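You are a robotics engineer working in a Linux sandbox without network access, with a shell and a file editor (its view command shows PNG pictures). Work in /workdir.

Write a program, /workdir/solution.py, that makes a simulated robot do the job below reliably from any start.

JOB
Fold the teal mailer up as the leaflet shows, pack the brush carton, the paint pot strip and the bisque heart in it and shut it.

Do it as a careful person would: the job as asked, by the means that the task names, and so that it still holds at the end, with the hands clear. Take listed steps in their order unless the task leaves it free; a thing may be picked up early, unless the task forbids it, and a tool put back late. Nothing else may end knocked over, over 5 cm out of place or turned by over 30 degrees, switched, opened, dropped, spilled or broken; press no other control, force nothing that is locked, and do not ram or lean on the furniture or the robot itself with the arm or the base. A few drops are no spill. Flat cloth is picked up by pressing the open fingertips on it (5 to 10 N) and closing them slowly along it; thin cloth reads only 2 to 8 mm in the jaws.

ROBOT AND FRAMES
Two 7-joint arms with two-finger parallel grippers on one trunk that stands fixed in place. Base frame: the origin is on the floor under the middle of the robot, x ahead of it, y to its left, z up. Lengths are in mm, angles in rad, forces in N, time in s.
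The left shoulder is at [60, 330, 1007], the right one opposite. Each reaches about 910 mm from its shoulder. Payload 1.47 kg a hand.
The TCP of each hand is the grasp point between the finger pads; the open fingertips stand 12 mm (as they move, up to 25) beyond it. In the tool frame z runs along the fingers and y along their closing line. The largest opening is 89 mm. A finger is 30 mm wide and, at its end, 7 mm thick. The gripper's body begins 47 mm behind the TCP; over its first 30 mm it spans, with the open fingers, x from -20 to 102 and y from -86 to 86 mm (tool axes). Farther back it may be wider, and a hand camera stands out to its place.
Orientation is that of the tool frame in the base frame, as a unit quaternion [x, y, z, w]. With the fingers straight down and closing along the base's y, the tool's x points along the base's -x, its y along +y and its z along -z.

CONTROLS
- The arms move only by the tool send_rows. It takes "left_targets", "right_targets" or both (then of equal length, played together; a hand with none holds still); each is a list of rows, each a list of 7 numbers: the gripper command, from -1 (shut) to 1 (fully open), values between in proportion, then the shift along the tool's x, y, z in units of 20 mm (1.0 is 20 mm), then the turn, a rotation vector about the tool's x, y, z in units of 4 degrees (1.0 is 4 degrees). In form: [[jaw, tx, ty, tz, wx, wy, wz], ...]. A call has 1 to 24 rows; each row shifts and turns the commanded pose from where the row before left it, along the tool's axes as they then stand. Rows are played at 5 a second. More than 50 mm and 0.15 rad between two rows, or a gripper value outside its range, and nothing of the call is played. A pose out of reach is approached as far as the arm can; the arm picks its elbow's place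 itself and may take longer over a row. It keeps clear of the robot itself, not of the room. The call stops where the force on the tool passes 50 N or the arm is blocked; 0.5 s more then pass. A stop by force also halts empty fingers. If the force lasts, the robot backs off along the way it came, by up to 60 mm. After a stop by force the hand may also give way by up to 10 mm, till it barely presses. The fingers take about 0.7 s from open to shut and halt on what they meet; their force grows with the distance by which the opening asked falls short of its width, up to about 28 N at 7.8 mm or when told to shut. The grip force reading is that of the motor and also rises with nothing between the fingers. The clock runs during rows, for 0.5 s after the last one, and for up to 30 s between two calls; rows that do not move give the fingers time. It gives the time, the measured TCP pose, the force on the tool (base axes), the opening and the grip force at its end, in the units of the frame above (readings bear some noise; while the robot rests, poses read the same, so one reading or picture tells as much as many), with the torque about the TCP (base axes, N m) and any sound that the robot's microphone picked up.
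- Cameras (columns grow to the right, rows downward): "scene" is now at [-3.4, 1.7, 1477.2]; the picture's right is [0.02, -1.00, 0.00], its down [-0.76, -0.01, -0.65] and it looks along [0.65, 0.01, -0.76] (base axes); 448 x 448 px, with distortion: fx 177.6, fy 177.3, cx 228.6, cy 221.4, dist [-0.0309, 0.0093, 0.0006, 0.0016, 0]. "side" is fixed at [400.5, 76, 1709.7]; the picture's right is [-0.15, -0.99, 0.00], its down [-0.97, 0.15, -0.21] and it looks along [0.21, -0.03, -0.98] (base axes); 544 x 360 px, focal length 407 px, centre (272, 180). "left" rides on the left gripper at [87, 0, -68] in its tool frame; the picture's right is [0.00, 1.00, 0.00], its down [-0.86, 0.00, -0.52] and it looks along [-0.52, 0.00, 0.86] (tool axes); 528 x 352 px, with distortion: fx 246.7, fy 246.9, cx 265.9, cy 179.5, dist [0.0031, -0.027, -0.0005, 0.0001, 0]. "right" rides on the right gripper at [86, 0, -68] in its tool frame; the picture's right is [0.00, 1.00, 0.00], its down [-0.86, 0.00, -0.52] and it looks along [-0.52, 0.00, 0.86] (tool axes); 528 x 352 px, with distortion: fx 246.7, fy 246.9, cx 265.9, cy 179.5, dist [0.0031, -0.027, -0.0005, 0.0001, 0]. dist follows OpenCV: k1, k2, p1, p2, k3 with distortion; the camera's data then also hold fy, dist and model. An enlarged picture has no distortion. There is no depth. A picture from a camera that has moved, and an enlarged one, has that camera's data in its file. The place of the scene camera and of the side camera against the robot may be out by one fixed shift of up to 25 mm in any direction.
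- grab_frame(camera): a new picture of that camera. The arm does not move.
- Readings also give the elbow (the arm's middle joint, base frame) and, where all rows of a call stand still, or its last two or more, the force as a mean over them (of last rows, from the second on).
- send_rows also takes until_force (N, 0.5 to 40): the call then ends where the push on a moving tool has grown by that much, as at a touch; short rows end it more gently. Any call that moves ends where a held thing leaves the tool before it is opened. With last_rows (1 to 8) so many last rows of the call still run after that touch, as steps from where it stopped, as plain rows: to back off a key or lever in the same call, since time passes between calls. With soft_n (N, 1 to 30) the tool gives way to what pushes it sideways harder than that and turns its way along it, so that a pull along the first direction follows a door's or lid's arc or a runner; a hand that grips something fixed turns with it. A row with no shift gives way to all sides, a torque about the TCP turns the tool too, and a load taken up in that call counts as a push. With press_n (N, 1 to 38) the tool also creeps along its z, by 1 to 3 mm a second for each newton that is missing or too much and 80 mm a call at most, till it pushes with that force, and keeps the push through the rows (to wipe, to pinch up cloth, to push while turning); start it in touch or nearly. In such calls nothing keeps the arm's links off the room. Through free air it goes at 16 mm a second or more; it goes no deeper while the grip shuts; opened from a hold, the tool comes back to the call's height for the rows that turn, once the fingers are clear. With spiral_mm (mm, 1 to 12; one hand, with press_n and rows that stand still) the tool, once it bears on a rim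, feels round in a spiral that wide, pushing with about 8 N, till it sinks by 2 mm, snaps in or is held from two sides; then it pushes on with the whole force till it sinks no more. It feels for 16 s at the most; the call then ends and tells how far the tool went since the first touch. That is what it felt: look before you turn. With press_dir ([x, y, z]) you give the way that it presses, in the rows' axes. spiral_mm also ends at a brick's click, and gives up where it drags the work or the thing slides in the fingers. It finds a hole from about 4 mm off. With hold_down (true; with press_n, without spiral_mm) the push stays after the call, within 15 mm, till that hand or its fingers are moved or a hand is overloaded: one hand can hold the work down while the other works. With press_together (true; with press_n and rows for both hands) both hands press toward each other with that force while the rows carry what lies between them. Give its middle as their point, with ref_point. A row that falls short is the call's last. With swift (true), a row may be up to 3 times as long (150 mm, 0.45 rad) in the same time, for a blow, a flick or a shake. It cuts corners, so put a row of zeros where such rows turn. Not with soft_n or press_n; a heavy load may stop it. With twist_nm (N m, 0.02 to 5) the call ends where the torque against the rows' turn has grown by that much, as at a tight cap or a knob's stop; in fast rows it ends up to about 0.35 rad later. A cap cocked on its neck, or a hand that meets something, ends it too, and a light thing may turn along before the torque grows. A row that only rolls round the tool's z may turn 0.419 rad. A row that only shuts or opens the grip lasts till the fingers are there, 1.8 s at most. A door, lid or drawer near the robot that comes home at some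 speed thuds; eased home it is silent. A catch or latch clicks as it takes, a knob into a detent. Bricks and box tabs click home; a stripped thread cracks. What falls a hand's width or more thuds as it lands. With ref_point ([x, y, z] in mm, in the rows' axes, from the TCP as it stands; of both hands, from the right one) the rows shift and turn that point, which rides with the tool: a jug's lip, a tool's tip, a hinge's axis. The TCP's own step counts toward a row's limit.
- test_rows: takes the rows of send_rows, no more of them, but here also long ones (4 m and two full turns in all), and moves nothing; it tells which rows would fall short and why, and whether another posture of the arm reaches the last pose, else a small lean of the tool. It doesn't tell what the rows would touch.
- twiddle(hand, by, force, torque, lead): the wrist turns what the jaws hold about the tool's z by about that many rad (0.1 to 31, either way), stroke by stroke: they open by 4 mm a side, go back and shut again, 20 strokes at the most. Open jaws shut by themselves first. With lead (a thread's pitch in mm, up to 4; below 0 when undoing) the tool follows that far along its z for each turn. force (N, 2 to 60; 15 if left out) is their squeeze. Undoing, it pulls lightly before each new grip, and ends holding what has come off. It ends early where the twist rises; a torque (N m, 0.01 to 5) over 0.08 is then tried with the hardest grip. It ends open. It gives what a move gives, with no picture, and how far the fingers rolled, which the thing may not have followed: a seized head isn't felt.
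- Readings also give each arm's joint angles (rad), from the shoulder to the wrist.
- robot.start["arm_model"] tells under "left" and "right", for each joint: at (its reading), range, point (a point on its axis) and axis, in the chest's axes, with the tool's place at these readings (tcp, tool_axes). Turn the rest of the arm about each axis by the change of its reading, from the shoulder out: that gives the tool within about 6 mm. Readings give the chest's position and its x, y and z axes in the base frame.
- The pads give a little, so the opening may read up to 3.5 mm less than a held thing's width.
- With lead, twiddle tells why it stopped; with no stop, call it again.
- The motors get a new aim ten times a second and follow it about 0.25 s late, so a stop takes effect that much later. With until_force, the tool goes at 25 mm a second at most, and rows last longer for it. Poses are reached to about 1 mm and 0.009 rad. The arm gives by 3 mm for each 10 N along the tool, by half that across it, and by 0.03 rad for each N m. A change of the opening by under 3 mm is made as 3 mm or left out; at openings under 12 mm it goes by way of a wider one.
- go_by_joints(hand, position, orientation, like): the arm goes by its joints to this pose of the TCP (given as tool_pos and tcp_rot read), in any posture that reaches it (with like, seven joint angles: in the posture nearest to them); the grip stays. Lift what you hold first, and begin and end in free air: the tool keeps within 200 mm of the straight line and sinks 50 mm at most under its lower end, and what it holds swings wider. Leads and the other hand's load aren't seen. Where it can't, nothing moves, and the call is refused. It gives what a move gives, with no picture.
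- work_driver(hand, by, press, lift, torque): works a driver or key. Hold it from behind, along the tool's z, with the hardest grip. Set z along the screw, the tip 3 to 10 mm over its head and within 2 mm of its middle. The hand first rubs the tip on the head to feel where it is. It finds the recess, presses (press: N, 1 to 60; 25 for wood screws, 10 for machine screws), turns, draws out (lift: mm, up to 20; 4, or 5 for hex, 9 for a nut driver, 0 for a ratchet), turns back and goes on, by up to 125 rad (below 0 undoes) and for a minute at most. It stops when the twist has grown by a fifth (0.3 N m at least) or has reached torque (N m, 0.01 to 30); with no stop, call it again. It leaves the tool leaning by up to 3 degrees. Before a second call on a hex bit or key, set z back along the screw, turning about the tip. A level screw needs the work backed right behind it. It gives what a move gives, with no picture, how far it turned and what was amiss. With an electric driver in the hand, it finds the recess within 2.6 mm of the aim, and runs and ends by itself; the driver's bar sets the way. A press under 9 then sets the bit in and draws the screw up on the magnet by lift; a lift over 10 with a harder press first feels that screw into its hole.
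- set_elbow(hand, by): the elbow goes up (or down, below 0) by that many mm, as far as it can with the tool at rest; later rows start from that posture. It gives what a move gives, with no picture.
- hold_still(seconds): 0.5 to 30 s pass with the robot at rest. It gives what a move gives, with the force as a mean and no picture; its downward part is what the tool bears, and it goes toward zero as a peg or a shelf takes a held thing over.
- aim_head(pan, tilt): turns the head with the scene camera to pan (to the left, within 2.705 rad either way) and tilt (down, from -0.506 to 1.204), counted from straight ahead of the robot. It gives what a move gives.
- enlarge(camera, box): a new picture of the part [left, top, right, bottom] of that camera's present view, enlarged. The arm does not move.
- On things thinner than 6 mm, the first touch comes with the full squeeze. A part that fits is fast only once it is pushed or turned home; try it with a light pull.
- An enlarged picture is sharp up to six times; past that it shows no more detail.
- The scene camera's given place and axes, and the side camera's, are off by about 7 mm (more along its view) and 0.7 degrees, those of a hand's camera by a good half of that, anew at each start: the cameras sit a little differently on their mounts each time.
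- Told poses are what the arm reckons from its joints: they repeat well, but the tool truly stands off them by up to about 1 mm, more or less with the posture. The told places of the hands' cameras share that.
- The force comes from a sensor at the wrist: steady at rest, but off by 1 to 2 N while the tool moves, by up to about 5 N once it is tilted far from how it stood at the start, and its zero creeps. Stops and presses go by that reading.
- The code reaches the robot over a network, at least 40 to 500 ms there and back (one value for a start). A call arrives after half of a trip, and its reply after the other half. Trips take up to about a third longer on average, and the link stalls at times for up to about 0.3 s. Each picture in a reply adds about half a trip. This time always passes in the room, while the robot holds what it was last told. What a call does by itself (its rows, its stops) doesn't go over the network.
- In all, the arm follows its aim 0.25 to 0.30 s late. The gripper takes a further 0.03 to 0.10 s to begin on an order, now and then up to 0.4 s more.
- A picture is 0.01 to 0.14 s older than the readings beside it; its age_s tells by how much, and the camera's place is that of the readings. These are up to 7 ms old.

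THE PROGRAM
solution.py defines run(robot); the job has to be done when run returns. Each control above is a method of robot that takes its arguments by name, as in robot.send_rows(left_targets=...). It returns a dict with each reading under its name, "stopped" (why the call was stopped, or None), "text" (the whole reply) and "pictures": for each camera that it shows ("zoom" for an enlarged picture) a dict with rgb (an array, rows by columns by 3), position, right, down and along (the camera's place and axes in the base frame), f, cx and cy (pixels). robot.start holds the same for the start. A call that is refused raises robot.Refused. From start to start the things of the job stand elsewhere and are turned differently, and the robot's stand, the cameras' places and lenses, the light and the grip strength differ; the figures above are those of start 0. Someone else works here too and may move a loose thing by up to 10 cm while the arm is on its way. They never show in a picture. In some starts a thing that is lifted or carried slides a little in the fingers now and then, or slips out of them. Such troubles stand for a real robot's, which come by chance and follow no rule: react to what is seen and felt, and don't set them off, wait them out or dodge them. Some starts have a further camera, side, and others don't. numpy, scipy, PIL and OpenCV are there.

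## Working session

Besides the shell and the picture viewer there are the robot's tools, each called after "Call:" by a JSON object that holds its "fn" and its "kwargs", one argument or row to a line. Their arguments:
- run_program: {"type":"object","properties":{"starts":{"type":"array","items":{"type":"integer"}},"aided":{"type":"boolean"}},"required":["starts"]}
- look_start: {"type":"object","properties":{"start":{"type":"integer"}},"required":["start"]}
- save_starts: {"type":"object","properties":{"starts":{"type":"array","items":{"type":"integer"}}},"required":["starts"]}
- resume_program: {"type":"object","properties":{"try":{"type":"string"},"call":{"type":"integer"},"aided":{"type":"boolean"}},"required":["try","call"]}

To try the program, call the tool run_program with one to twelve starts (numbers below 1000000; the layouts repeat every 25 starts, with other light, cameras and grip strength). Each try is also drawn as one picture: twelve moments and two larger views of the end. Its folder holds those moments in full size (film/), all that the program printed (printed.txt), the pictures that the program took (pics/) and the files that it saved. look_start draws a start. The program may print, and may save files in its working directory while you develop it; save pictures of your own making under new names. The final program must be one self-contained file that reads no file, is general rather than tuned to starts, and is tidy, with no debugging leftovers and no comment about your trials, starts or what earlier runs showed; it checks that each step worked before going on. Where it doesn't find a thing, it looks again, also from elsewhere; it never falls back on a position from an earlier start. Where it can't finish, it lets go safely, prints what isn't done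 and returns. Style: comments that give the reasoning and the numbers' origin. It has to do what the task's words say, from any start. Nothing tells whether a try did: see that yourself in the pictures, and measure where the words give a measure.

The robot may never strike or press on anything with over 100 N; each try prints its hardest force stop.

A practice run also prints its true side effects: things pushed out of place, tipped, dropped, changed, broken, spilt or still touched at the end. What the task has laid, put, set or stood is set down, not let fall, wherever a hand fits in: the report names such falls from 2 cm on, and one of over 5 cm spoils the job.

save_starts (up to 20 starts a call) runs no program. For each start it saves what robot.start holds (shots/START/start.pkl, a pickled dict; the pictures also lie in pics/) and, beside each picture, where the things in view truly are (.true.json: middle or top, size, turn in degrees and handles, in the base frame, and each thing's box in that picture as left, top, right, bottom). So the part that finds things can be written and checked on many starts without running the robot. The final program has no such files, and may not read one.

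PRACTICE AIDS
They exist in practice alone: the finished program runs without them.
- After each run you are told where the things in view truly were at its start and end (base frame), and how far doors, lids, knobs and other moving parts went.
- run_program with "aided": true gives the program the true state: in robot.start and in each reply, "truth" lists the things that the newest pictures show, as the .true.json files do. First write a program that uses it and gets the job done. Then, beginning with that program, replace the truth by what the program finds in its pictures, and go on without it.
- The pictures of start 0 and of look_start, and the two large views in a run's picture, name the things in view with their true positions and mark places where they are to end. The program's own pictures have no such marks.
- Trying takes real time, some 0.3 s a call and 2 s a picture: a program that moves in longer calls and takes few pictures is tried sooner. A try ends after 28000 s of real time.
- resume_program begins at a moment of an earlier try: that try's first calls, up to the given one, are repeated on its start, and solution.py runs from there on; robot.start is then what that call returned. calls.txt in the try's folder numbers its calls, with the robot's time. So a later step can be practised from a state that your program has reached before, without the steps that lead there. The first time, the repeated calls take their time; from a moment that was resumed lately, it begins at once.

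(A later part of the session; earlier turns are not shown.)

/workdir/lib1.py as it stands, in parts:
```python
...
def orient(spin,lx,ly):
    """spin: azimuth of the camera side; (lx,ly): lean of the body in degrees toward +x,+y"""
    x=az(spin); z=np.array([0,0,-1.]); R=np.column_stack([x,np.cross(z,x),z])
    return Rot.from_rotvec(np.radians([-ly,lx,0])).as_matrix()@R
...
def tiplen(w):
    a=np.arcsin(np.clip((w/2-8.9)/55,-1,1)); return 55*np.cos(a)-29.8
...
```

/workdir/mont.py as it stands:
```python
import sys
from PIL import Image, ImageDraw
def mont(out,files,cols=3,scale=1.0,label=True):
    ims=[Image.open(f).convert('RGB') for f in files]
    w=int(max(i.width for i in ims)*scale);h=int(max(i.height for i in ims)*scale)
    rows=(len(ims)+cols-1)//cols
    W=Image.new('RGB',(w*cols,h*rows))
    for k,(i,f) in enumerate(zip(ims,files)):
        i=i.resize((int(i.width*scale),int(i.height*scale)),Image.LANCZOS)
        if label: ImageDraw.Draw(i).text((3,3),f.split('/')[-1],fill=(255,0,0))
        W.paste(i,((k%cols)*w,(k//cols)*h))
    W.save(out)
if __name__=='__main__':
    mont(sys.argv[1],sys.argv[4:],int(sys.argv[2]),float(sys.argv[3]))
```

```bash
cd /workdir
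cat > model.py <<'E'
import numpy as np
from scipy.spatial.transform import Rotation as Rot
def _sym(half): return half+[(x,-y) for x,y in half[::-1]]
_EAR=[(48.5,80),(48.5,116),(50,119),(53,120),(83.5,120),(98.4,95),(99,80)]
_WING=[(104.8,72),(105.5,77.5),(108,85),(113,94),(121.5,103.5),(131,112),(141.8,119),(165.5,119),(182,72)]
PANELS={
 'floor':(None,None,None,_sym([(-45.5,83.2),(45.5,83.2)])),
 'F':('floor',(-45.5,0),(0,1),_sym([(-90.7,0.01),(-94,7.8),(-101.7,11),(-101.7,80),(-45.5,80)])),
 'B':('floor',(45.5,0),(0,-1),_sym([(45.5,80),(102.9,80)])),
 'LID':('B',(102.9,0),(0,-1),_sym([(102.9,72),(190.3,72)])),
 'T':('LID',(190.3,0),(0,-1),_sym([(190.3,66.5),(220,66.5),(229,64),(236,57.5),(239,48)])),
}
for _s,_g in(('l',1),('r',-1)):
    _m=lambda P,k=1:[(k*x,_g*y) for x,y in P]
    PANELS[_s+'fe']=('F',(0,80*_g),(_g,0),_m(_EAR,-1))
    PANELS[_s+'be']=('B',(0,80*_g),(_g,0),_m(_EAR))
    PANELS[_s+'o']=('floor',(0,83.2*_g),(_g,0),_m([(-46.5,83.2),(46.5,83.2),(46.5,140.3),(-46.5,140.3)]))
    PANELS[_s+'t']=(_s+'o',(0,140.3*_g),(_g,0),_m([(-42.3,140.3),(42.3,140.3),(42,147.1),(-42,147.1)]))
    PANELS[_s+'i']=(_s+'t',(0,147.1*_g),(_g,0),_m([(-42,147.1),(42,147.1),(39.2,200.7),(-39.2,200.7)]))
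    PANELS[_s+'w']=('LID',(0,72*_g),(_g,0),_m(_WING))
def frames(ang):
    T={}
    for n,(par,pt,ax,_) in PANELS.items():
        if par is None: T[n]=(np.eye(3),np.zeros(3)); continue
        R=Rot.from_rotvec(np.radians(ang.get(n,0))*np.array([*ax,0.])).as_matrix(); p=np.array([*pt,1.5])
        Rp,tp=T[par]; T[n]=(Rp@R,Rp@(p-R@p)+tp)
    return T
def on(ang,n,x,y,z=1.5):
    R,t=frames(ang)[n]; return R@np.array([x,y,z],float)+t
E
cat > chk.py <<'E'
"""dev: clearances of the hands against the blank, table and each other; reach by IK"""
import numpy as np,pickle
from model import *
from lib1 import orient,tiplen,rz
def _box(x,y,z,d=4):
    g=[np.linspace(a,b,max(2,int(abs(b-a)/d)+1)) for a,b in(x,y,z)]
    P=np.stack(np.meshgrid(*g,indexing='ij'),-1); m=np.zeros(P.shape[:3],bool)
    m[[0,-1]]=m[:,[0,-1]]=m[:,:,[0,-1]]=True; return P[m]
def _seg(a,b,hw,t):
    out=[]
    for k in np.linspace(0,1,10):
        c=np.array(a)*(1-k)+np.array(b)*k
        out+=[(x,c[0]+dy,c[1]+dz) for x in(-hw,hw) for dy,dz in((t,0),(-t,0),(0,t),(0,-t))]
    return np.array(out)
_c={}
def hand(w):
    w=round(w)
    if w in _c: return _c[w]
    L=tiplen(w); h=w/2; P={}
    mir=lambda p:np.vstack([p,p*[1,-1,1]])
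    P['pad']=mir(_box((-15,15),(h,h+7),(L-47,L),2.4))
    P['back']=mir(np.vstack([_box((-10,10),(h+7,h+15),(L-47,L-9.5)),_box((-15,15),(h+5,h+18.5),(L-60,L-47))]))
    a=(h+11.5,L-53); k=(h+26+23*(w/89)*0+21,L-76-0*w)
    o=(59+27*np.sin(np.pi/2*w/89)**0.9,L-78+(w/89)*-8)
    P['link']=mir(np.vstack([_seg(a,(o[0]-6,o[1]),8,6),_seg((o[0]-6,o[1]),(40,-88),8,6),_seg(a,(20,-75),15,5)]))
    P['body']=np.vstack([_box((-26,26),(-54,54),(-90,-58.5),6),_box((-37,37),(-56,56),(-150,-90),8)])
    P['cam']=np.vstack([_box((72,102),(-17,17),(-83,-53),6),_box((88,130),(-17,17),(-126,-80),8),_box((37,100),(-10,10),(-150,-125),8)])
    t=np.linspace(0,2*np.pi,20); P['wrist']=np.array([(46*np.cos(u),46*np.sin(u),z) for u in t for z in range(-290,-149,14)])
    _c[w]=P; return P
def place(q):
    R=orient(*q[3:6]); p=np.array(q[:3],float)-R[:,2]*tiplen(q[6]); return {k:v@R.T+p for k,v in hand(q[6]).items()}
def pdist(P,poly):
    A=np.array(poly,float); Bv=np.roll(A,-1,0); d=Bv-A; Q=P[:,None,:2]-A
    t=np.clip((Q*d).sum(-1)/(d*d).sum(-1),0,1); e=np.linalg.norm(Q-t[...,None]*d,axis=-1).min(1)
    with np.errstate(all='ignore'): ins=(((A[:,1]>P[:,1:2])!=(Bv[:,1]>P[:,1:2]))&(Q[...,0]<d[:,0]*Q[...,1]/d[:,1])).sum(1)%2==1
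    z=np.abs(P[:,2]-1.5)-1.5
    return np.where(ins,z,np.hypot(e,np.maximum(z,0)))
def near(q,ang,lim=6,edge=-60):
    T=frames(ang); out=[]
    for k,P in place(q).items():
        for n,(R,t) in T.items():
            d=pdist((P-t)@R,PANELS[n][3]).min()
            if d<lim: out.append(f'{k}-{n}:{d:.0f}')
        d=np.hypot(np.maximum(P[:,2],0),np.maximum(edge-P[:,0],0)); d=np.where((P[:,2]<0)&(P[:,0]>edge),np.maximum(P[:,2],edge-P[:,0]),d).min()
        if d<lim: out.append(f'{k}-table:{d:.0f}')
    return out
from scipy.spatial import cKDTree
def apart(a,b):
    A=place(a);B=place(b); return min((cKDTree(p).query(r)[0].min().round(),k+'-'+j) for k,p in A.items() for j,r in B.items())
ARM=pickle.load(open('shots/0/start.pkl','rb'))['arm_model']
def fk(h,j):
    m=ARM[h]; R=np.eye(3); t=np.zeros(3); pts=[];axs=[]
    for p,a,d in zip(m['point'],m['axis'],np.array(j)-m['at']):
        p=np.array(p);a=np.array(a); pts.append(R@p+t); axs.append(R@a)
        Q=Rot.from_rotvec(a*d).as_matrix(); t=R@(p-Q@p)+t; R=R@Q
    return R@m['tcp']+t+[0,0,1007],R@np.array(m['tool_axes']).T,np.array(pts)+[0,0,1007],np.array(axs)
def reach(h,q,M=(545,50)):
    """least distance shoulder-wrist needed (max 649)"""
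    R=orient(*q[3:6]); p=np.array(q[:3],float)+[*M,750]-R[:,2]*(tiplen(q[6])+149.8+97)
    d=p-[60,330 if h=='left' else -330,1007]; a=d@R[:,2]; return np.hypot(a,np.sqrt(d@d-a*a)-76)
def show(h,qs,angs,other=None,lim=5):
    for q,a in zip(qs,angs if isinstance(angs,list) else [angs]*len(qs)):
        print(np.round(q).astype(int).tolist(),'reach %d'%max(reach(h,q,(545,y)) for y in(-50,150)),' '.join(near(q,a,lim)),'' if other is None else '| %d %s'%apart(q,other))
E
python3 - <<'E'
from chk import *
from lib1 import orient
print(np.linalg.norm(np.diff(ARM['left']['point'],axis=0),axis=1))
hold=(0,-10,4,-90,-20,-15,0)
for Bv in(90,110,120,130,140): show('right',[hold],{'B':Bv})
hold=(-15,0,7,180,-45,-10,0)
for Bv in(90,120,130,140): show('right',[hold],{'B':Bv})
# back wall pusher
def corner(Bv,r,y,spin,lx,ly):
    R=orient(spin,lx,ly); t=np.radians(Bv); n=np.array([np.sin(t),0,-np.cos(t)])
    C=np.array([R@[a,b,0] for a in(-15,15) for b in(-7,7)]); c=C[np.argmin(C@n)]
    return (*(on({'B':Bv},'B',45.5+r,y,0)-c),spin,lx,ly,0)
qs=[];an=[]
for Bv,y,lx,ly in((12,100,0,45),(30,90,0,45),(45,80,5,45),(60,70,15,45),(75,65,20,40),(90,55,20,35),(110,45,10,25),(130,40,0,20),(148,40,0,20)):
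    qs.append(corner(Bv,45,y,360,lx,ly)); an.append({'B':Bv})
show('left',qs,an,hold)
E
```

```text
[  0.         292.9952218   52.42985791 351.21516197   0.
 123.24386394]
[0, -10, 4, -90, -20, -15, 0] reach 494 pad-floor:-1 pad-table:-2 back-floor:2 
[0, -10, 4, -90, -20, -15, 0] reach 494 pad-floor:-1 pad-table:-2 back-floor:2 link-LID:-1 body-LID:-1 body-T:-0 body-rw:2 wrist-T:-1 
[0, -10, 4, -90, -20, -15, 0] reach 494 pad-floor:-1 pad-table:-2 back-floor:2 link-LID:-1 body-LID:-1 body-T:-1 body-rw:-1 
[0, -10, 4, -90, -20, -15, 0] reach 494 pad-floor:-1 pad-table:-2 back-floor:2 back-LID:-1 link-LID:-1 body-LID:-1 body-T:-1 body-rw:-1 cam-rw:-1 
[0, -10, 4, -90, -20, -15, 0] reach 494 pad-floor:-1 pad-B:5 pad-LID:-1 pad-table:-2 back-floor:2 back-B:-1 back-LID:-1 link-LID:-1 link-T:0 body-LID:-1 body-T:-1 body-rw:2 cam-rw:-1 
[-15, 0, 7, 180, -45, -10, 0] reach 463 pad-floor:-1 pad-table:-5 back-floor:1 back-table:4 
[-15, 0, 7, 180, -45, -10, 0] reach 463 pad-floor:-1 pad-table:-5 back-floor:1 back-table:4 
[-15, 0, 7, 180, -45, -10, 0] reach 463 pad-floor:-1 pad-table:-5 back-floor:1 back-table:4 
[-15, 0, 7, 180, -45, -10, 0] reach 463 pad-floor:-1 pad-table:-5 back-floor:1 back-table:4 body-LID:-1 body-T:-1 body-rw:5 
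[105, 105, 4, 360, 0, 45, 0] reach 528 pad-lbe:-1 pad-lw:2 pad-table:-1 back-lw:4 back-table:1 | 134 pad-pad
[100, 95, 18, 360, 0, 45, 0] reach 520 pad-lbe:-1 pad-lw:0 back-lbe:1 back-lw:-1 | 123 pad-pad
[93, 84, 26, 360, 5, 45, 0] reach 533 pad-B:0 pad-lbe:-1 pad-lw:-1 back-B:2 back-lbe:0 back-lw:-1 link-lw:-1 | 112 pad-pad
[83, 74, 31, 360, 15, 45, 0] reach 567 pad-B:-1 pad-lbe:-1 pad-lw:-1 back-B:2 back-LID:1 back-lbe:4 back-lw:-1 link-lw:-1 body-lw:-1 | 100 pad-pad
[72, 69, 35, 360, 20, 40, 0] reach 582 pad-B:0 pad-LID:3 pad-lbe:2 pad-lw:2 body-lw:-1 | 90 pad-pad
[62, 48, 46, 360, 20, 35, 0] reach 583 pad-B:0 pad-LID:3 | 74 pad-pad
[47, 38, 45, 360, 10, 25, 0] reach 545 pad-B:0 | 55 pad-pad
[33, 33, 39, 360, 0, 20, 0] reach 502 pad-B:-0 | 38 pad-pad
[23, 33, 29, 360, 0, 20, 0] reach 493 pad-B:0 | 28 pad-pad
```

```bash
cd /workdir; ls; cat lib1.py
```

```text
chk.py
lib0.py
lib1.py
model.py
mont.py
pics
pr.sh
runs
shots
solution.py
start0
v
vis.py
import numpy as np, pickle
from scipy.spatial.transform import Rotation as Rot
def unit(v): v=np.asarray(v,float); return v/np.linalg.norm(v)
def rz(d): return Rot.from_euler('z',d,degrees=True).as_matrix()
def az(d): return np.array([np.cos(np.radians(d)),np.sin(np.radians(d)),0])
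def orient(spin,lx,ly):
    """spin: azimuth of the camera side; (lx,ly): lean of the body in degrees toward +x,+y"""
    x=az(spin); z=np.array([0,0,-1.]); R=np.column_stack([x,np.cross(z,x),z])
    return Rot.from_rotvec(np.radians([-ly,lx,0])).as_matrix()@R
def params(R,near):
    up=-R[:,2]; a=np.degrees(np.arccos(np.clip(up[2],-1,1))); n=np.hypot(up[0],up[1])
    lx,ly=(up[:2]/n*a) if n>1e-9 else (0,0)
    x=Rot.from_rotvec(np.radians([ly,-lx,0])).as_matrix()@R[:,0]
    s=np.degrees(np.arctan2(x[1],x[0])); s+=360*np.round((near-s)/360)
    return np.array([s,lx,ly])
def tiplen(w):
    a=np.arcsin(np.clip((w/2-8.9)/55,-1,1)); return 55*np.cos(a)-29.8
SH={'front wall':'F','back wall':'B','lid':'LID','tuck flap':'T','left front ear':'lfe','right front ear':'rfe','left back ear':'lbe','right back ear':'rbe','left outer wall':'lo','right outer wall':'ro','left wall top':'lt','right wall top':'rt','left inner wall':'li','right inner wall':'ri','left lid wing':'lw','right lid wing':'rw'}
def truth(r):
    th={t['name']:t for t in r.get('truth',[])}
    m=th.get('teal mailer')
    s='' if m is None else f"M{[int(v) for v in m['centre']]} {m['yaw']+90:.0f} t{m['tilt']} "
    return s+' '.join(f"{v}={th['teal mailer '+k]['now']:.0f}" for k,v in SH.items() if 'teal mailer '+k in th and abs(th['teal mailer '+k]['now'])>0.4)
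class Bot:
    """state per hand: [x,y,z of fingertip, spin,lx,ly, opening] in the base frame"""
    def __init__(s,robot):
        s.r=robot; s.last=robot.start; s.q={}
        for h,sg in(('left',1),('right',-1)):
            j7=s.last[h+'_joint angles'][6]
            w=s.last[h+'_grip_width']
            s.q[h]=np.array([0,0,0,180+sg*np.degrees(j7+2.6),0,0,w if w>2 else 0]); s.sync(h)
        s.o=np.array([0,0,750.]); s.yaw=0
        s.cams={k:v for k,v in robot.start.get('pictures',{}).items() if k in('scene','side')}
    def sync(s,h):
        R=Rot.from_quat(s.last[h+'_tcp_rot']).as_matrix(); q=s.q[h]
        q[:3]=np.array(s.last[h+'_tool_pos'])+R[:,2]*tiplen(q[6]); q[3:6]=params(R,q[3])
    def aid(s):
        if not any(t['name']=='teal mailer' for t in s.last.get('truth',[])): s.last={**s.last,'truth':s.r.grab_frame(camera='side')['truth']}
        m={t['name']:t for t in s.last['truth']}['teal mailer']; s.o=np.array([*m['centre'][:2],750.]); s.yaw=m['yaw']+90
    def base(s,b):
        R=rz(s.yaw); return np.array([*(s.o+R@b[:3]),b[3]+s.yaw,*(R[:2,:2]@b[4:6]),b[6]])
    def box(s,q):
        R=rz(-s.yaw); return np.array([*(R@(q[:3]-s.o)),q[3]-s.yaw,*(R[:2,:2]@q[4:6]),q[6]])
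    def at(s,h): return s.box(s.q[h])
    def full(s,prev,w):
        b=prev.copy()
        for i,v in enumerate(w):
            if v is not None: b[i]=v
        return b
    def tcp(s,q):
        R=orient(*q[3:6]); return q[:3]-R[:,2]*tiplen(q[6]),R
    def move(s,left=None,right=None,step=35,turn=7,**kw):
        """each: list of waypoints (x,y,z,spin,lx,ly,w) in the box frame; None keeps"""
        ways={h:w for h,w in(('left',left),('right',right)) if w is not None}
        ways={h:(w if isinstance(w,list) else [w]) for h,w in ways.items()}
        N=max(map(len,ways.values())); seq={h:[s.q[h].copy()] for h in ways}
        for i in range(N):
            tg={h:s.base(s.full(s.box(seq[h][-1]),w[i] if i<len(w) else ())) for h,w in ways.items()}
            n=1
            for h in ways:
                a,b=seq[h][-1],tg[h]; d=b-a
                n=max(n,np.linalg.norm(d[:3])/step,(abs(d[3])+np.linalg.norm(d[4:6]))/turn,abs(d[6])/max(step,3))
            n=int(np.ceil(n-1e-6))
            for h in ways:
                a=seq[h][-1]; seq[h]+=[a+(tg[h]-a)*(k+1)/n for k in range(n)]
        rows={}
        for h in ways:
            P=[s.tcp(q) for q in seq[h]]
            rows[h]=[[float(v) for v in(np.clip(q[6]/44.4-1,-1,1),*(R0.T@(p1-p0)/20),*(np.degrees(Rot.from_matrix(R0.T@R1).as_rotvec())/4))] for (p0,R0),(p1,R1),q in zip(P,P[1:],seq[h][1:])]
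        n=len(next(iter(rows.values())))
        for i in range(0,n,24):
            s.last=s.r.send_rows(**{h+'_targets':r[i:i+24] for h,r in rows.items()},**kw)
            for h in ways: s.q[h]=seq[h][min(i+24,n)].copy()
            if s.last['stopped']:
                if 'as was asked' not in s.last['stopped']: print('STOP',s.last['stopped'][:200])
                for h in ways: s.sync(h)
                return s.last
        for h in ways:
            e=np.linalg.norm(s.tcp(s.q[h])[0]-s.last[h+'_tool_pos'])
            if e>1.5 and np.linalg.norm(s.last[h+'_force'])<2 and 'press_n' not in kw: s.sync(h)
            if e>7: print('SHORT',h,round(e,1),s.last[h+'_joint angles'],[l for l in s.last['text'].split('\n') if ':' not in l or 'short' in l])
        return s.last
    def L(s,*w,**kw): return s.move(left=list(w) if isinstance(w[0],tuple) else [w],**kw)
    def R(s,*w,**kw): return s.move(right=list(w) if isinstance(w[0],tuple) else [w],**kw)
    def H(s,h,*w,**kw): return s.move(**{h:list(w) if isinstance(w[0],tuple) else [w]},**kw)
    def press(s,h,n,d=(0,0,-1),rows=5):
        R=orient(*s.q[h][3:6]); j=float(np.clip(s.q[h][6]/44.4-1,-1,1))
        s.last=s.r.send_rows(**{h+'_targets':[[j,0,0,0,0,0,0]]*rows},press_n=n,press_dir=[float(v) for v in R.T@rz(s.yaw)@np.array(d,float)],hold_down=True); s.sync(h)
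    def still(s,t=0.5): s.last=s.r.hold_still(seconds=t)
    def meas(s,h):
        r=s.last; R=Rot.from_quat(r[h+'_tcp_rot']).as_matrix()
        return rz(-s.yaw)@(np.array(r[h+'_tool_pos'])+R[:,2]*tiplen(r[h+'_grip_width'])-s.o)
    def force(s,h): return rz(-s.yaw)@np.array(s.last.get(h+'_mean force',s.last[h+'_force']))
    def say(s,tag,hs='lr'):
        r=s.last; out=[tag]
        for h in('left','right'):
            if h[0] in hs: out.append(f"{h[0]}({' '.join('%.1f'%v for v in s.meas(h))}) F({' '.join('%.1f'%v for v in s.force(h))})")
        snd=[l for l in r['text'].split('\n') if 'sound' in l or 'heard' in l or 'click' in l]
        print(*out,truth(r),*snd)
    def zoom(s,cam='scene',p=(0,0,20),half=150):
        if cam not in s.cams: s.cams[cam]=s.r.grab_frame(camera=cam)['pictures'][cam]
        z=s.cams[cam]
        d=s.o+rz(s.yaw)@np.array(p,float)-z['position']; k=z['f']/(d@z['along'])
        u=z['cx']+k*(d@z['right']); v=z['cy']+k*(d@z['down']); w=half*k
        r=s.r.enlarge(camera=cam,box=[int(u-w),int(v-w),int(u+w),int(v+w)]); s.last={**s.last,'truth':r.get('truth',[])}; return r
    def snap(s,cam):
        r=s.r.grab_frame(camera=cam); s.last={**s.last,'truth':r.get('truth',[])}; return r['pictures'][cam]
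_=None
```

```bash
cd /workdir; cat model.py; cat chk.py; cat vis.py; cat solution.py | tail -60
```

```text
import numpy as np
from scipy.spatial.transform import Rotation as Rot
def _sym(half): return half+[(x,-y) for x,y in half[::-1]]
_EAR=[(48.5,80),(48.5,116),(50,119),(53,120),(83.5,120),(98.4,95),(99,80)]
_WING=[(104.8,72),(105.5,77.5),(108,85),(113,94),(121.5,103.5),(131,112),(141.8,119),(165.5,119),(182,72)]
PANELS={
 'floor':(None,None,None,_sym([(-45.5,83.2),(45.5,83.2)])),
 'F':('floor',(-45.5,0),(0,1),_sym([(-90.7,0.01),(-94,7.8),(-101.7,11),(-101.7,80),(-45.5,80)])),
 'B':('floor',(45.5,0),(0,-1),_sym([(45.5,80),(102.9,80)])),
 'LID':('B',(102.9,0),(0,-1),_sym([(102.9,72),(190.3,72)])),
 'T':('LID',(190.3,0),(0,-1),_sym([(190.3,66.5),(220,66.5),(229,64),(236,57.5),(239,48)])),
}
for _s,_g in(('l',1),('r',-1)):
    _m=lambda P,k=1:[(k*x,_g*y) for x,y in P]
    PANELS[_s+'fe']=('F',(0,80*_g),(_g,0),_m(_EAR,-1))
    PANELS[_s+'be']=('B',(0,80*_g),(_g,0),_m(_EAR))
    PANELS[_s+'o']=('floor',(0,83.2*_g),(_g,0),_m([(-46.5,83.2),(46.5,83.2),(46.5,140.3),(-46.5,140.3)]))
    PANELS[_s+'t']=(_s+'o',(0,140.3*_g),(_g,0),_m([(-42.3,140.3),(42.3,140.3),(42,147.1),(-42,147.1)]))
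    PANELS[_s+'i']=(_s+'t',(0,147.1*_g),(_g,0),_m([(-42,147.1),(42,147.1),(39.2,200.7),(-39.2,200.7)]))
    PANELS[_s+'w']=('LID',(0,72*_g),(_g,0),_m(_WING))
def frames(ang):
    T={}
    for n,(par,pt,ax,_) in PANELS.items():
        if par is None: T[n]=(np.eye(3),np.zeros(3)); continue
        R=Rot.from_rotvec(np.radians(ang.get(n,0))*np.array([*ax,0.])).as_matrix(); p=np.array([*pt,1.5])
        Rp,tp=T[par]; T[n]=(Rp@R,Rp@(p-R@p)+tp)
    return T
def on(ang,n,x,y,z=1.5):
    R,t=frames(ang)[n]; return R@np.array([x,y,z],float)+t
"""dev: clearances of the hands against the blank, table and each other; reach by IK"""
import numpy as np,pickle
from model import *
from lib1 import orient,tiplen,rz
def _box(x,y,z,d=4):
    g=[np.linspace(a,b,max(2,int(abs(b-a)/d)+1)) for a,b in(x,y,z)]
    P=np.stack(np.meshgrid(*g,indexing='ij'),-1); m=np.zeros(P.shape[:3],bool)
    m[[0,-1]]=m[:,[0,-1]]=m[:,:,[0,-1]]=True; return P[m]
def _seg(a,b,hw,t):
    out=[]
    for k in np.linspace(0,1,10):
        c=np.array(a)*(1-k)+np.array(b)*k
        out+=[(x,c[0]+dy,c[1]+dz) for x in(-hw,hw) for dy,dz in((t,0),(-t,0),(0,t),(0,-t))]
    return np.array(out)
_c={}
def hand(w):
    w=round(w)
    if w in _c: return _c[w]
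    L=tiplen(w); h=w/2; P={}
    mir=lambda p:np.vstack([p,p*[1,-1,1]])
    P['pad']=mir(_box((-15,15),(h,h+7),(L-47,L),2.4))
    P['back']=mir(np.vstack([_box((-10,10),(h+7,h+15),(L-47,L-9.5)),_box((-15,15),(h+5,h+18.5),(L-60,L-47))]))
    a=(h+11.5,L-53); k=(h+26+23*(w/89)*0+21,L-76-0*w)
    o=(59+27*np.sin(np.pi/2*w/89)**0.9,L-78+(w/89)*-8)
    P['link']=mir(np.vstack([_seg(a,(o[0]-6,o[1]),8,6),_seg((o[0]-6,o[1]),(40,-88),8,6),_seg(a,(20,-75),15,5)]))
    P['body']=np.vstack([_box((-26,26),(-54,54),(-90,-58.5),6),_box((-37,37),(-56,56),(-150,-90),8)])
    P['cam']=np.vstack([_box((72,102),(-17,17),(-83,-53),6),_box((88,130),(-17,17),(-126,-80),8),_box((37,100),(-10,10),(-150,-125),8)])
    t=np.linspace(0,2*np.pi,20); P['wrist']=np.array([(46*np.cos(u),46*np.sin(u),z) for u in t for z in range(-290,-149,14)])
    _c[w]=P; return P
def place(q):
    R=orient(*q[3:6]); p=np.array(q[:3],float)-R[:,2]*tiplen(q[6]); return {k:v@R.T+p for k,v in hand(q[6]).items()}
def pdist(P,poly):
    A=np.array(poly,float); Bv=np.roll(A,-1,0); d=Bv-A; Q=P[:,None,:2]-A
    t=np.clip((Q*d).sum(-1)/(d*d).sum(-1),0,1); e=np.linalg.norm(Q-t[...,None]*d,axis=-1).min(1)
    with np.errstate(all='ignore'): ins=(((A[:,1]>P[:,1:2])!=(Bv[:,1]>P[:,1:2]))&(Q[...,0]<d[:,0]*Q[...,1]/d[:,1])).sum(1)%2==1
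    z=np.abs(P[:,2]-1.5)-1.5
    return np.where(ins,z,np.hypot(e,np.maximum(z,0)))
def near(q,ang,lim=6,edge=-60):
    T=frames(ang); out=[]
    for k,P in place(q).items():
        for n,(R,t) in T.items():
            d=pdist((P-t)@R,PANELS[n][3]).min()
            if d<lim: out.append(f'{k}-{n}:{d:.0f}')
        d=np.hypot(np.maximum(P[:,2],0),np.maximum(edge-P[:,0],0)); d=np.where((P[:,2]<0)&(P[:,0]>edge),np.maximum(P[:,2],edge-P[:,0]),d).min()
        if d<lim: out.append(f'{k}-table:{d:.0f}')
    return out
from scipy.spatial import cKDTree
def apart(a,b):
    A=place(a);B=place(b); return min((cKDTree(p).query(r)[0].min().round(),k+'-'+j) for k,p in A.items() for j,r in B.items())
ARM=pickle.load(open('shots/0/start.pkl','rb'))['arm_model']
def fk(h,j):
    m=ARM[h]; R=np.eye(3); t=np.zeros(3); pts=[];axs=[]
    for p,a,d in zip(m['point'],m['axis'],np.array(j)-m['at']):
        p=np.array(p);a=np.array(a); pts.append(R@p+t); axs.append(R@a)
        Q=Rot.from_rotvec(a*d).as_matrix(); t=R@(p-Q@p)+t; R=R@Q
    return R@m['tcp']+t+[0,0,1007],R@np.array(m['tool_axes']).T,np.array(pts)+[0,0,1007],np.array(axs)
def reach(h,q,M=(545,50)):
    """least distance shoulder-wrist needed (max 649)"""
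    R=orient(*q[3:6]); p=np.array(q[:3],float)+[*M,750]-R[:,2]*(tiplen(q[6])+149.8+97)
    d=p-[60,330 if h=='left' else -330,1007]; a=d@R[:,2]; return np.hypot(a,np.sqrt(d@d-a*a)-76)
def show(h,qs,angs,other=None,lim=5):
    for q,a in zip(qs,angs if isinstance(angs,list) else [angs]*len(qs)):
        print(np.round(q).astype(int).tolist(),'reach %d'%max(reach(h,q,(545,y)) for y in(-50,150)),' '.join(near(q,a,lim)),'' if other is None else '| %d %s'%apart(q,other))
import numpy as np,cv2,json,glob,pickle
from PIL import Image
def loadpic(f):
    c=json.load(open(f[:-4]+'.json')); c={k:(np.array(v) if isinstance(v,list) else v) for k,v in c.items()}
    c['rgb']=np.array(Image.open(f).convert('RGB')); return c
def proj(c,P):
    d=np.asarray(P,float)-c['position']; z=d@c['along']; x=d@c['right']/z; y=d@c['down']/z
    if c.get('dist') is not None:
        k1,k2,p1,p2,k3=c['dist']; r=x*x+y*y; g=1+r*(k1+r*(k2+r*k3))
        x,y=x*g+2*p1*x*y+p2*(r+2*x*x),y*g+p1*(r+2*y*y)+2*p2*x*y
    return np.stack([c['cx']+c['f']*x,c['cy']+c.get('fy',c['f'])*y],-1)
def ortho(c,o,yaw,xr,yr,res,z=0):
    X,Y=np.meshgrid(np.arange(xr[1],xr[0],-res),np.arange(yr[1],yr[0],-res),indexing='ij')
    a=np.radians(yaw); P=np.stack([o[0]+X*np.cos(a)-Y*np.sin(a),o[1]+X*np.sin(a)+Y*np.cos(a),0*X+750+z],-1)
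    uv=proj(c,P).astype(np.float32)-0.5
    return cv2.remap(c['rgb'],uv[...,0],uv[...,1],cv2.INTER_CUBIC)
def things(s):
    th={}
    for f in glob.glob(f'shots/{s}/pics/*.true.json'):
        for t in json.load(open(f))['things']: th[t['name']]=t
    return th
        rows={}
        for h in ways:
            P=[s.tcp(q) for q in seq[h]]
            rows[h]=[[float(v) for v in(np.clip(q[6]/44.4-1,-1,1),*(R0.T@(p1-p0)/20),*(np.degrees(Rot.from_matrix(R0.T@R1).as_rotvec())/4))] for (p0,R0),(p1,R1),q in zip(P,P[1:],seq[h][1:])]
        n=len(next(iter(rows.values())))
        for i in range(0,n,24):
            s.last=s.r.send_rows(**{h+'_targets':r[i:i+24] for h,r in rows.items()},**kw)
            for h in ways: s.q[h]=seq[h][min(i+24,n)].copy()
            if s.last['stopped']:
                if 'as was asked' not in s.last['stopped']: print('STOP',s.last['stopped'][:200])
                for h in ways: s.sync(h)
                return s.last
        for h in ways:
            e=np.linalg.norm(s.tcp(s.q[h])[0]-s.last[h+'_tool_pos'])
            if e>1.5 and np.linalg.norm(s.last[h+'_force'])<2 and 'press_n' not in kw: s.sync(h)
            if e>7: print('SHORT',h,round(e,1),s.last[h+'_joint angles'],[l for l in s.last['text'].split('\n') if ':' not in l or 'short' in l])
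        return s.last
    def L(s,*w,**kw): return s.move(left=list(w) if isinstance(w[0],tuple) else [w],**kw)
    def R(s,*w,**kw): return s.move(right=list(w) if isinstance(w[0],tuple) else [w],**kw)
    def H(s,h,*w,**kw): return s.move(**{h:list(w) if isinstance(w[0],tuple) else [w]},**kw)
    def press(s,h,n,d=(0,0,-1),rows=5):
        R=orient(*s.q[h][3:6]); j=float(np.clip(s.q[h][6]/44.4-1,-1,1))
        s.last=s.r.send_rows(**{h+'_targets':[[j,0,0,0,0,0,0]]*rows},press_n=n,press_dir=[float(v) for v in R.T@rz(s.yaw)@np.array(d,float)],hold_down=True); s.sync(h)
    def still(s,t=0.5): s.last=s.r.hold_still(seconds=t)
    def meas(s,h):
        r=s.last; R=Rot.from_quat(r[h+'_tcp_rot']).as_matrix()
        return rz(-s.yaw)@(np.array(r[h+'_tool_pos'])+R[:,2]*tiplen(r[h+'_grip_width'])-s.o)
    def force(s,h): return rz(-s.yaw)@np.array(s.last.get(h+'_mean force',s.last[h+'_force']))
    def say(s,tag,hs='lr'):
        r=s.last; out=[tag]
        for h in('left','right'):
            if h[0] in hs: out.append(f"{h[0]}({' '.join('%.1f'%v for v in s.meas(h))}) F({' '.join('%.1f'%v for v in s.force(h))})")
        snd=[l for l in r['text'].split('\n') if 'sound' in l or 'heard' in l or 'click' in l]
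        print(*out,truth(r),*snd)
    def zoom(s,cam='scene',p=(0,0,20),half=150):
        if cam not in s.cams: s.cams[cam]=s.r.grab_frame(camera=cam)['pictures'][cam]
        z=s.cams[cam]
        d=s.o+rz(s.yaw)@np.array(p,float)-z['position']; k=z['f']/(d@z['along'])
        u=z['cx']+k*(d@z['right']); v=z['cy']+k*(d@z['down']); w=half*k
        r=s.r.enlarge(camera=cam,box=[int(u-w),int(v-w),int(u+w),int(v+w)]); s.last={**s.last,'truth':r.get('truth',[])}; return r
    def snap(s,cam):
        r=s.r.grab_frame(camera=cam); s.last={**s.last,'truth':r.get('truth',[])}; return r['pictures'][cam]
_=None
def run(robot):
    B=Bot(robot); B.aid()
    B.R(-100,_,60); B.L(_,_,20); B.L(40,35,20,180,15,35); B.L(_,_,12); B.L(_,_,-5,until_force=3,step=2); B.press('left',15)
    def put(a,r=45,lean=-20):
        t=np.radians(a); n=np.array([np.sin(t),np.cos(t)]); d=np.array([-np.cos(t),np.sin(t)])
        c=np.array([-45.5,1.5])+r*d-1.5*n
        l=np.radians(lean); u=np.array([np.cos(l),-np.sin(l)])
        c=c-15*u*(1 if a<180+lean else -1)
        B.R(c[0],-35,c[1],180,lean,-10,step=3); B.still(); B.say(f'a{a}','r')
    B.R(-105,-35,35,180,-20,-10)
    for a in (75,90,105,120,135,150,120,90,70): put(a)
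    for a in (100,130,150,160,165,130,100,75): put(a)
    for a in (100,130,150,160): put(a)
    B.R(_,_,8,step=2); B.still(); B.say('down','r');
    B.R(_,_,4,step=2); B.still(); B.say('down','r'); B.still(5); B.say('down','r');
    for a in (160,130,100,75): put(a)
    B.still(20); B.say('wait','r')
```

View /workdir/start0/pics/000_scene.png

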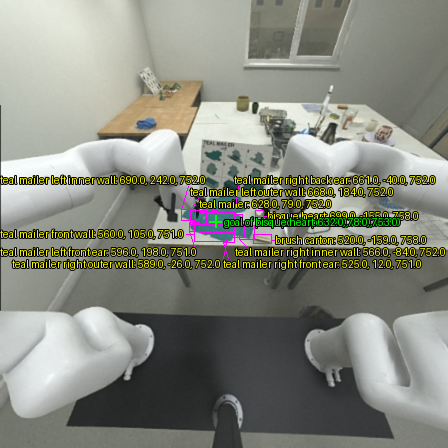

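```bash
cd /workdir; ls v runs shots/3 shots/3/pics; ls runs/003*/pics | head -30
```

```text
runs:
003_start0
004_start12
005_start12
006_start12
007_start12
008_start12
009_start3
010_start12
011_start12
012_start3

shots/3:
pics
start.pkl

shots/3/pics:
000_left.json
000_left.png
000_left.true.json
000_right.json
000_right.png
000_right.true.json
000_scene.json
000_scene.png
000_scene.true.json
000_side.json
000_side.png
000_side.true.json

v:
a.png
b.png
left0.png
left1.png
side0.png
side1.png
000_left.json
000_left.png
000_right.json
000_right.png
000_scene.json
000_scene.png
000_side.json
000_side.png
001_zoom.json
001_zoom.png
002_zoom.json
002_zoom.png
003_zoom.json
003_zoom.png
004_zoom.json
004_zoom.png
005_zoom.json
005_zoom.png
006_zoom.json
006_zoom.png
007_zoom.json
007_zoom.png
008_zoom.json
008_zoom.png
009_zoom.json
009_zoom.png
011_left.json
011_left.png
```

```bash
cd /workdir; python3 mont.py v/a.png 3 1 runs/003_start0/pics/00[1-6]_zoom.png; python3 -c "
from PIL import Image
print(Image.open('v/a.png').size, Image.open('v/side0.png').size)"
```

```text
(1632, 896) (1632, 1440)
```

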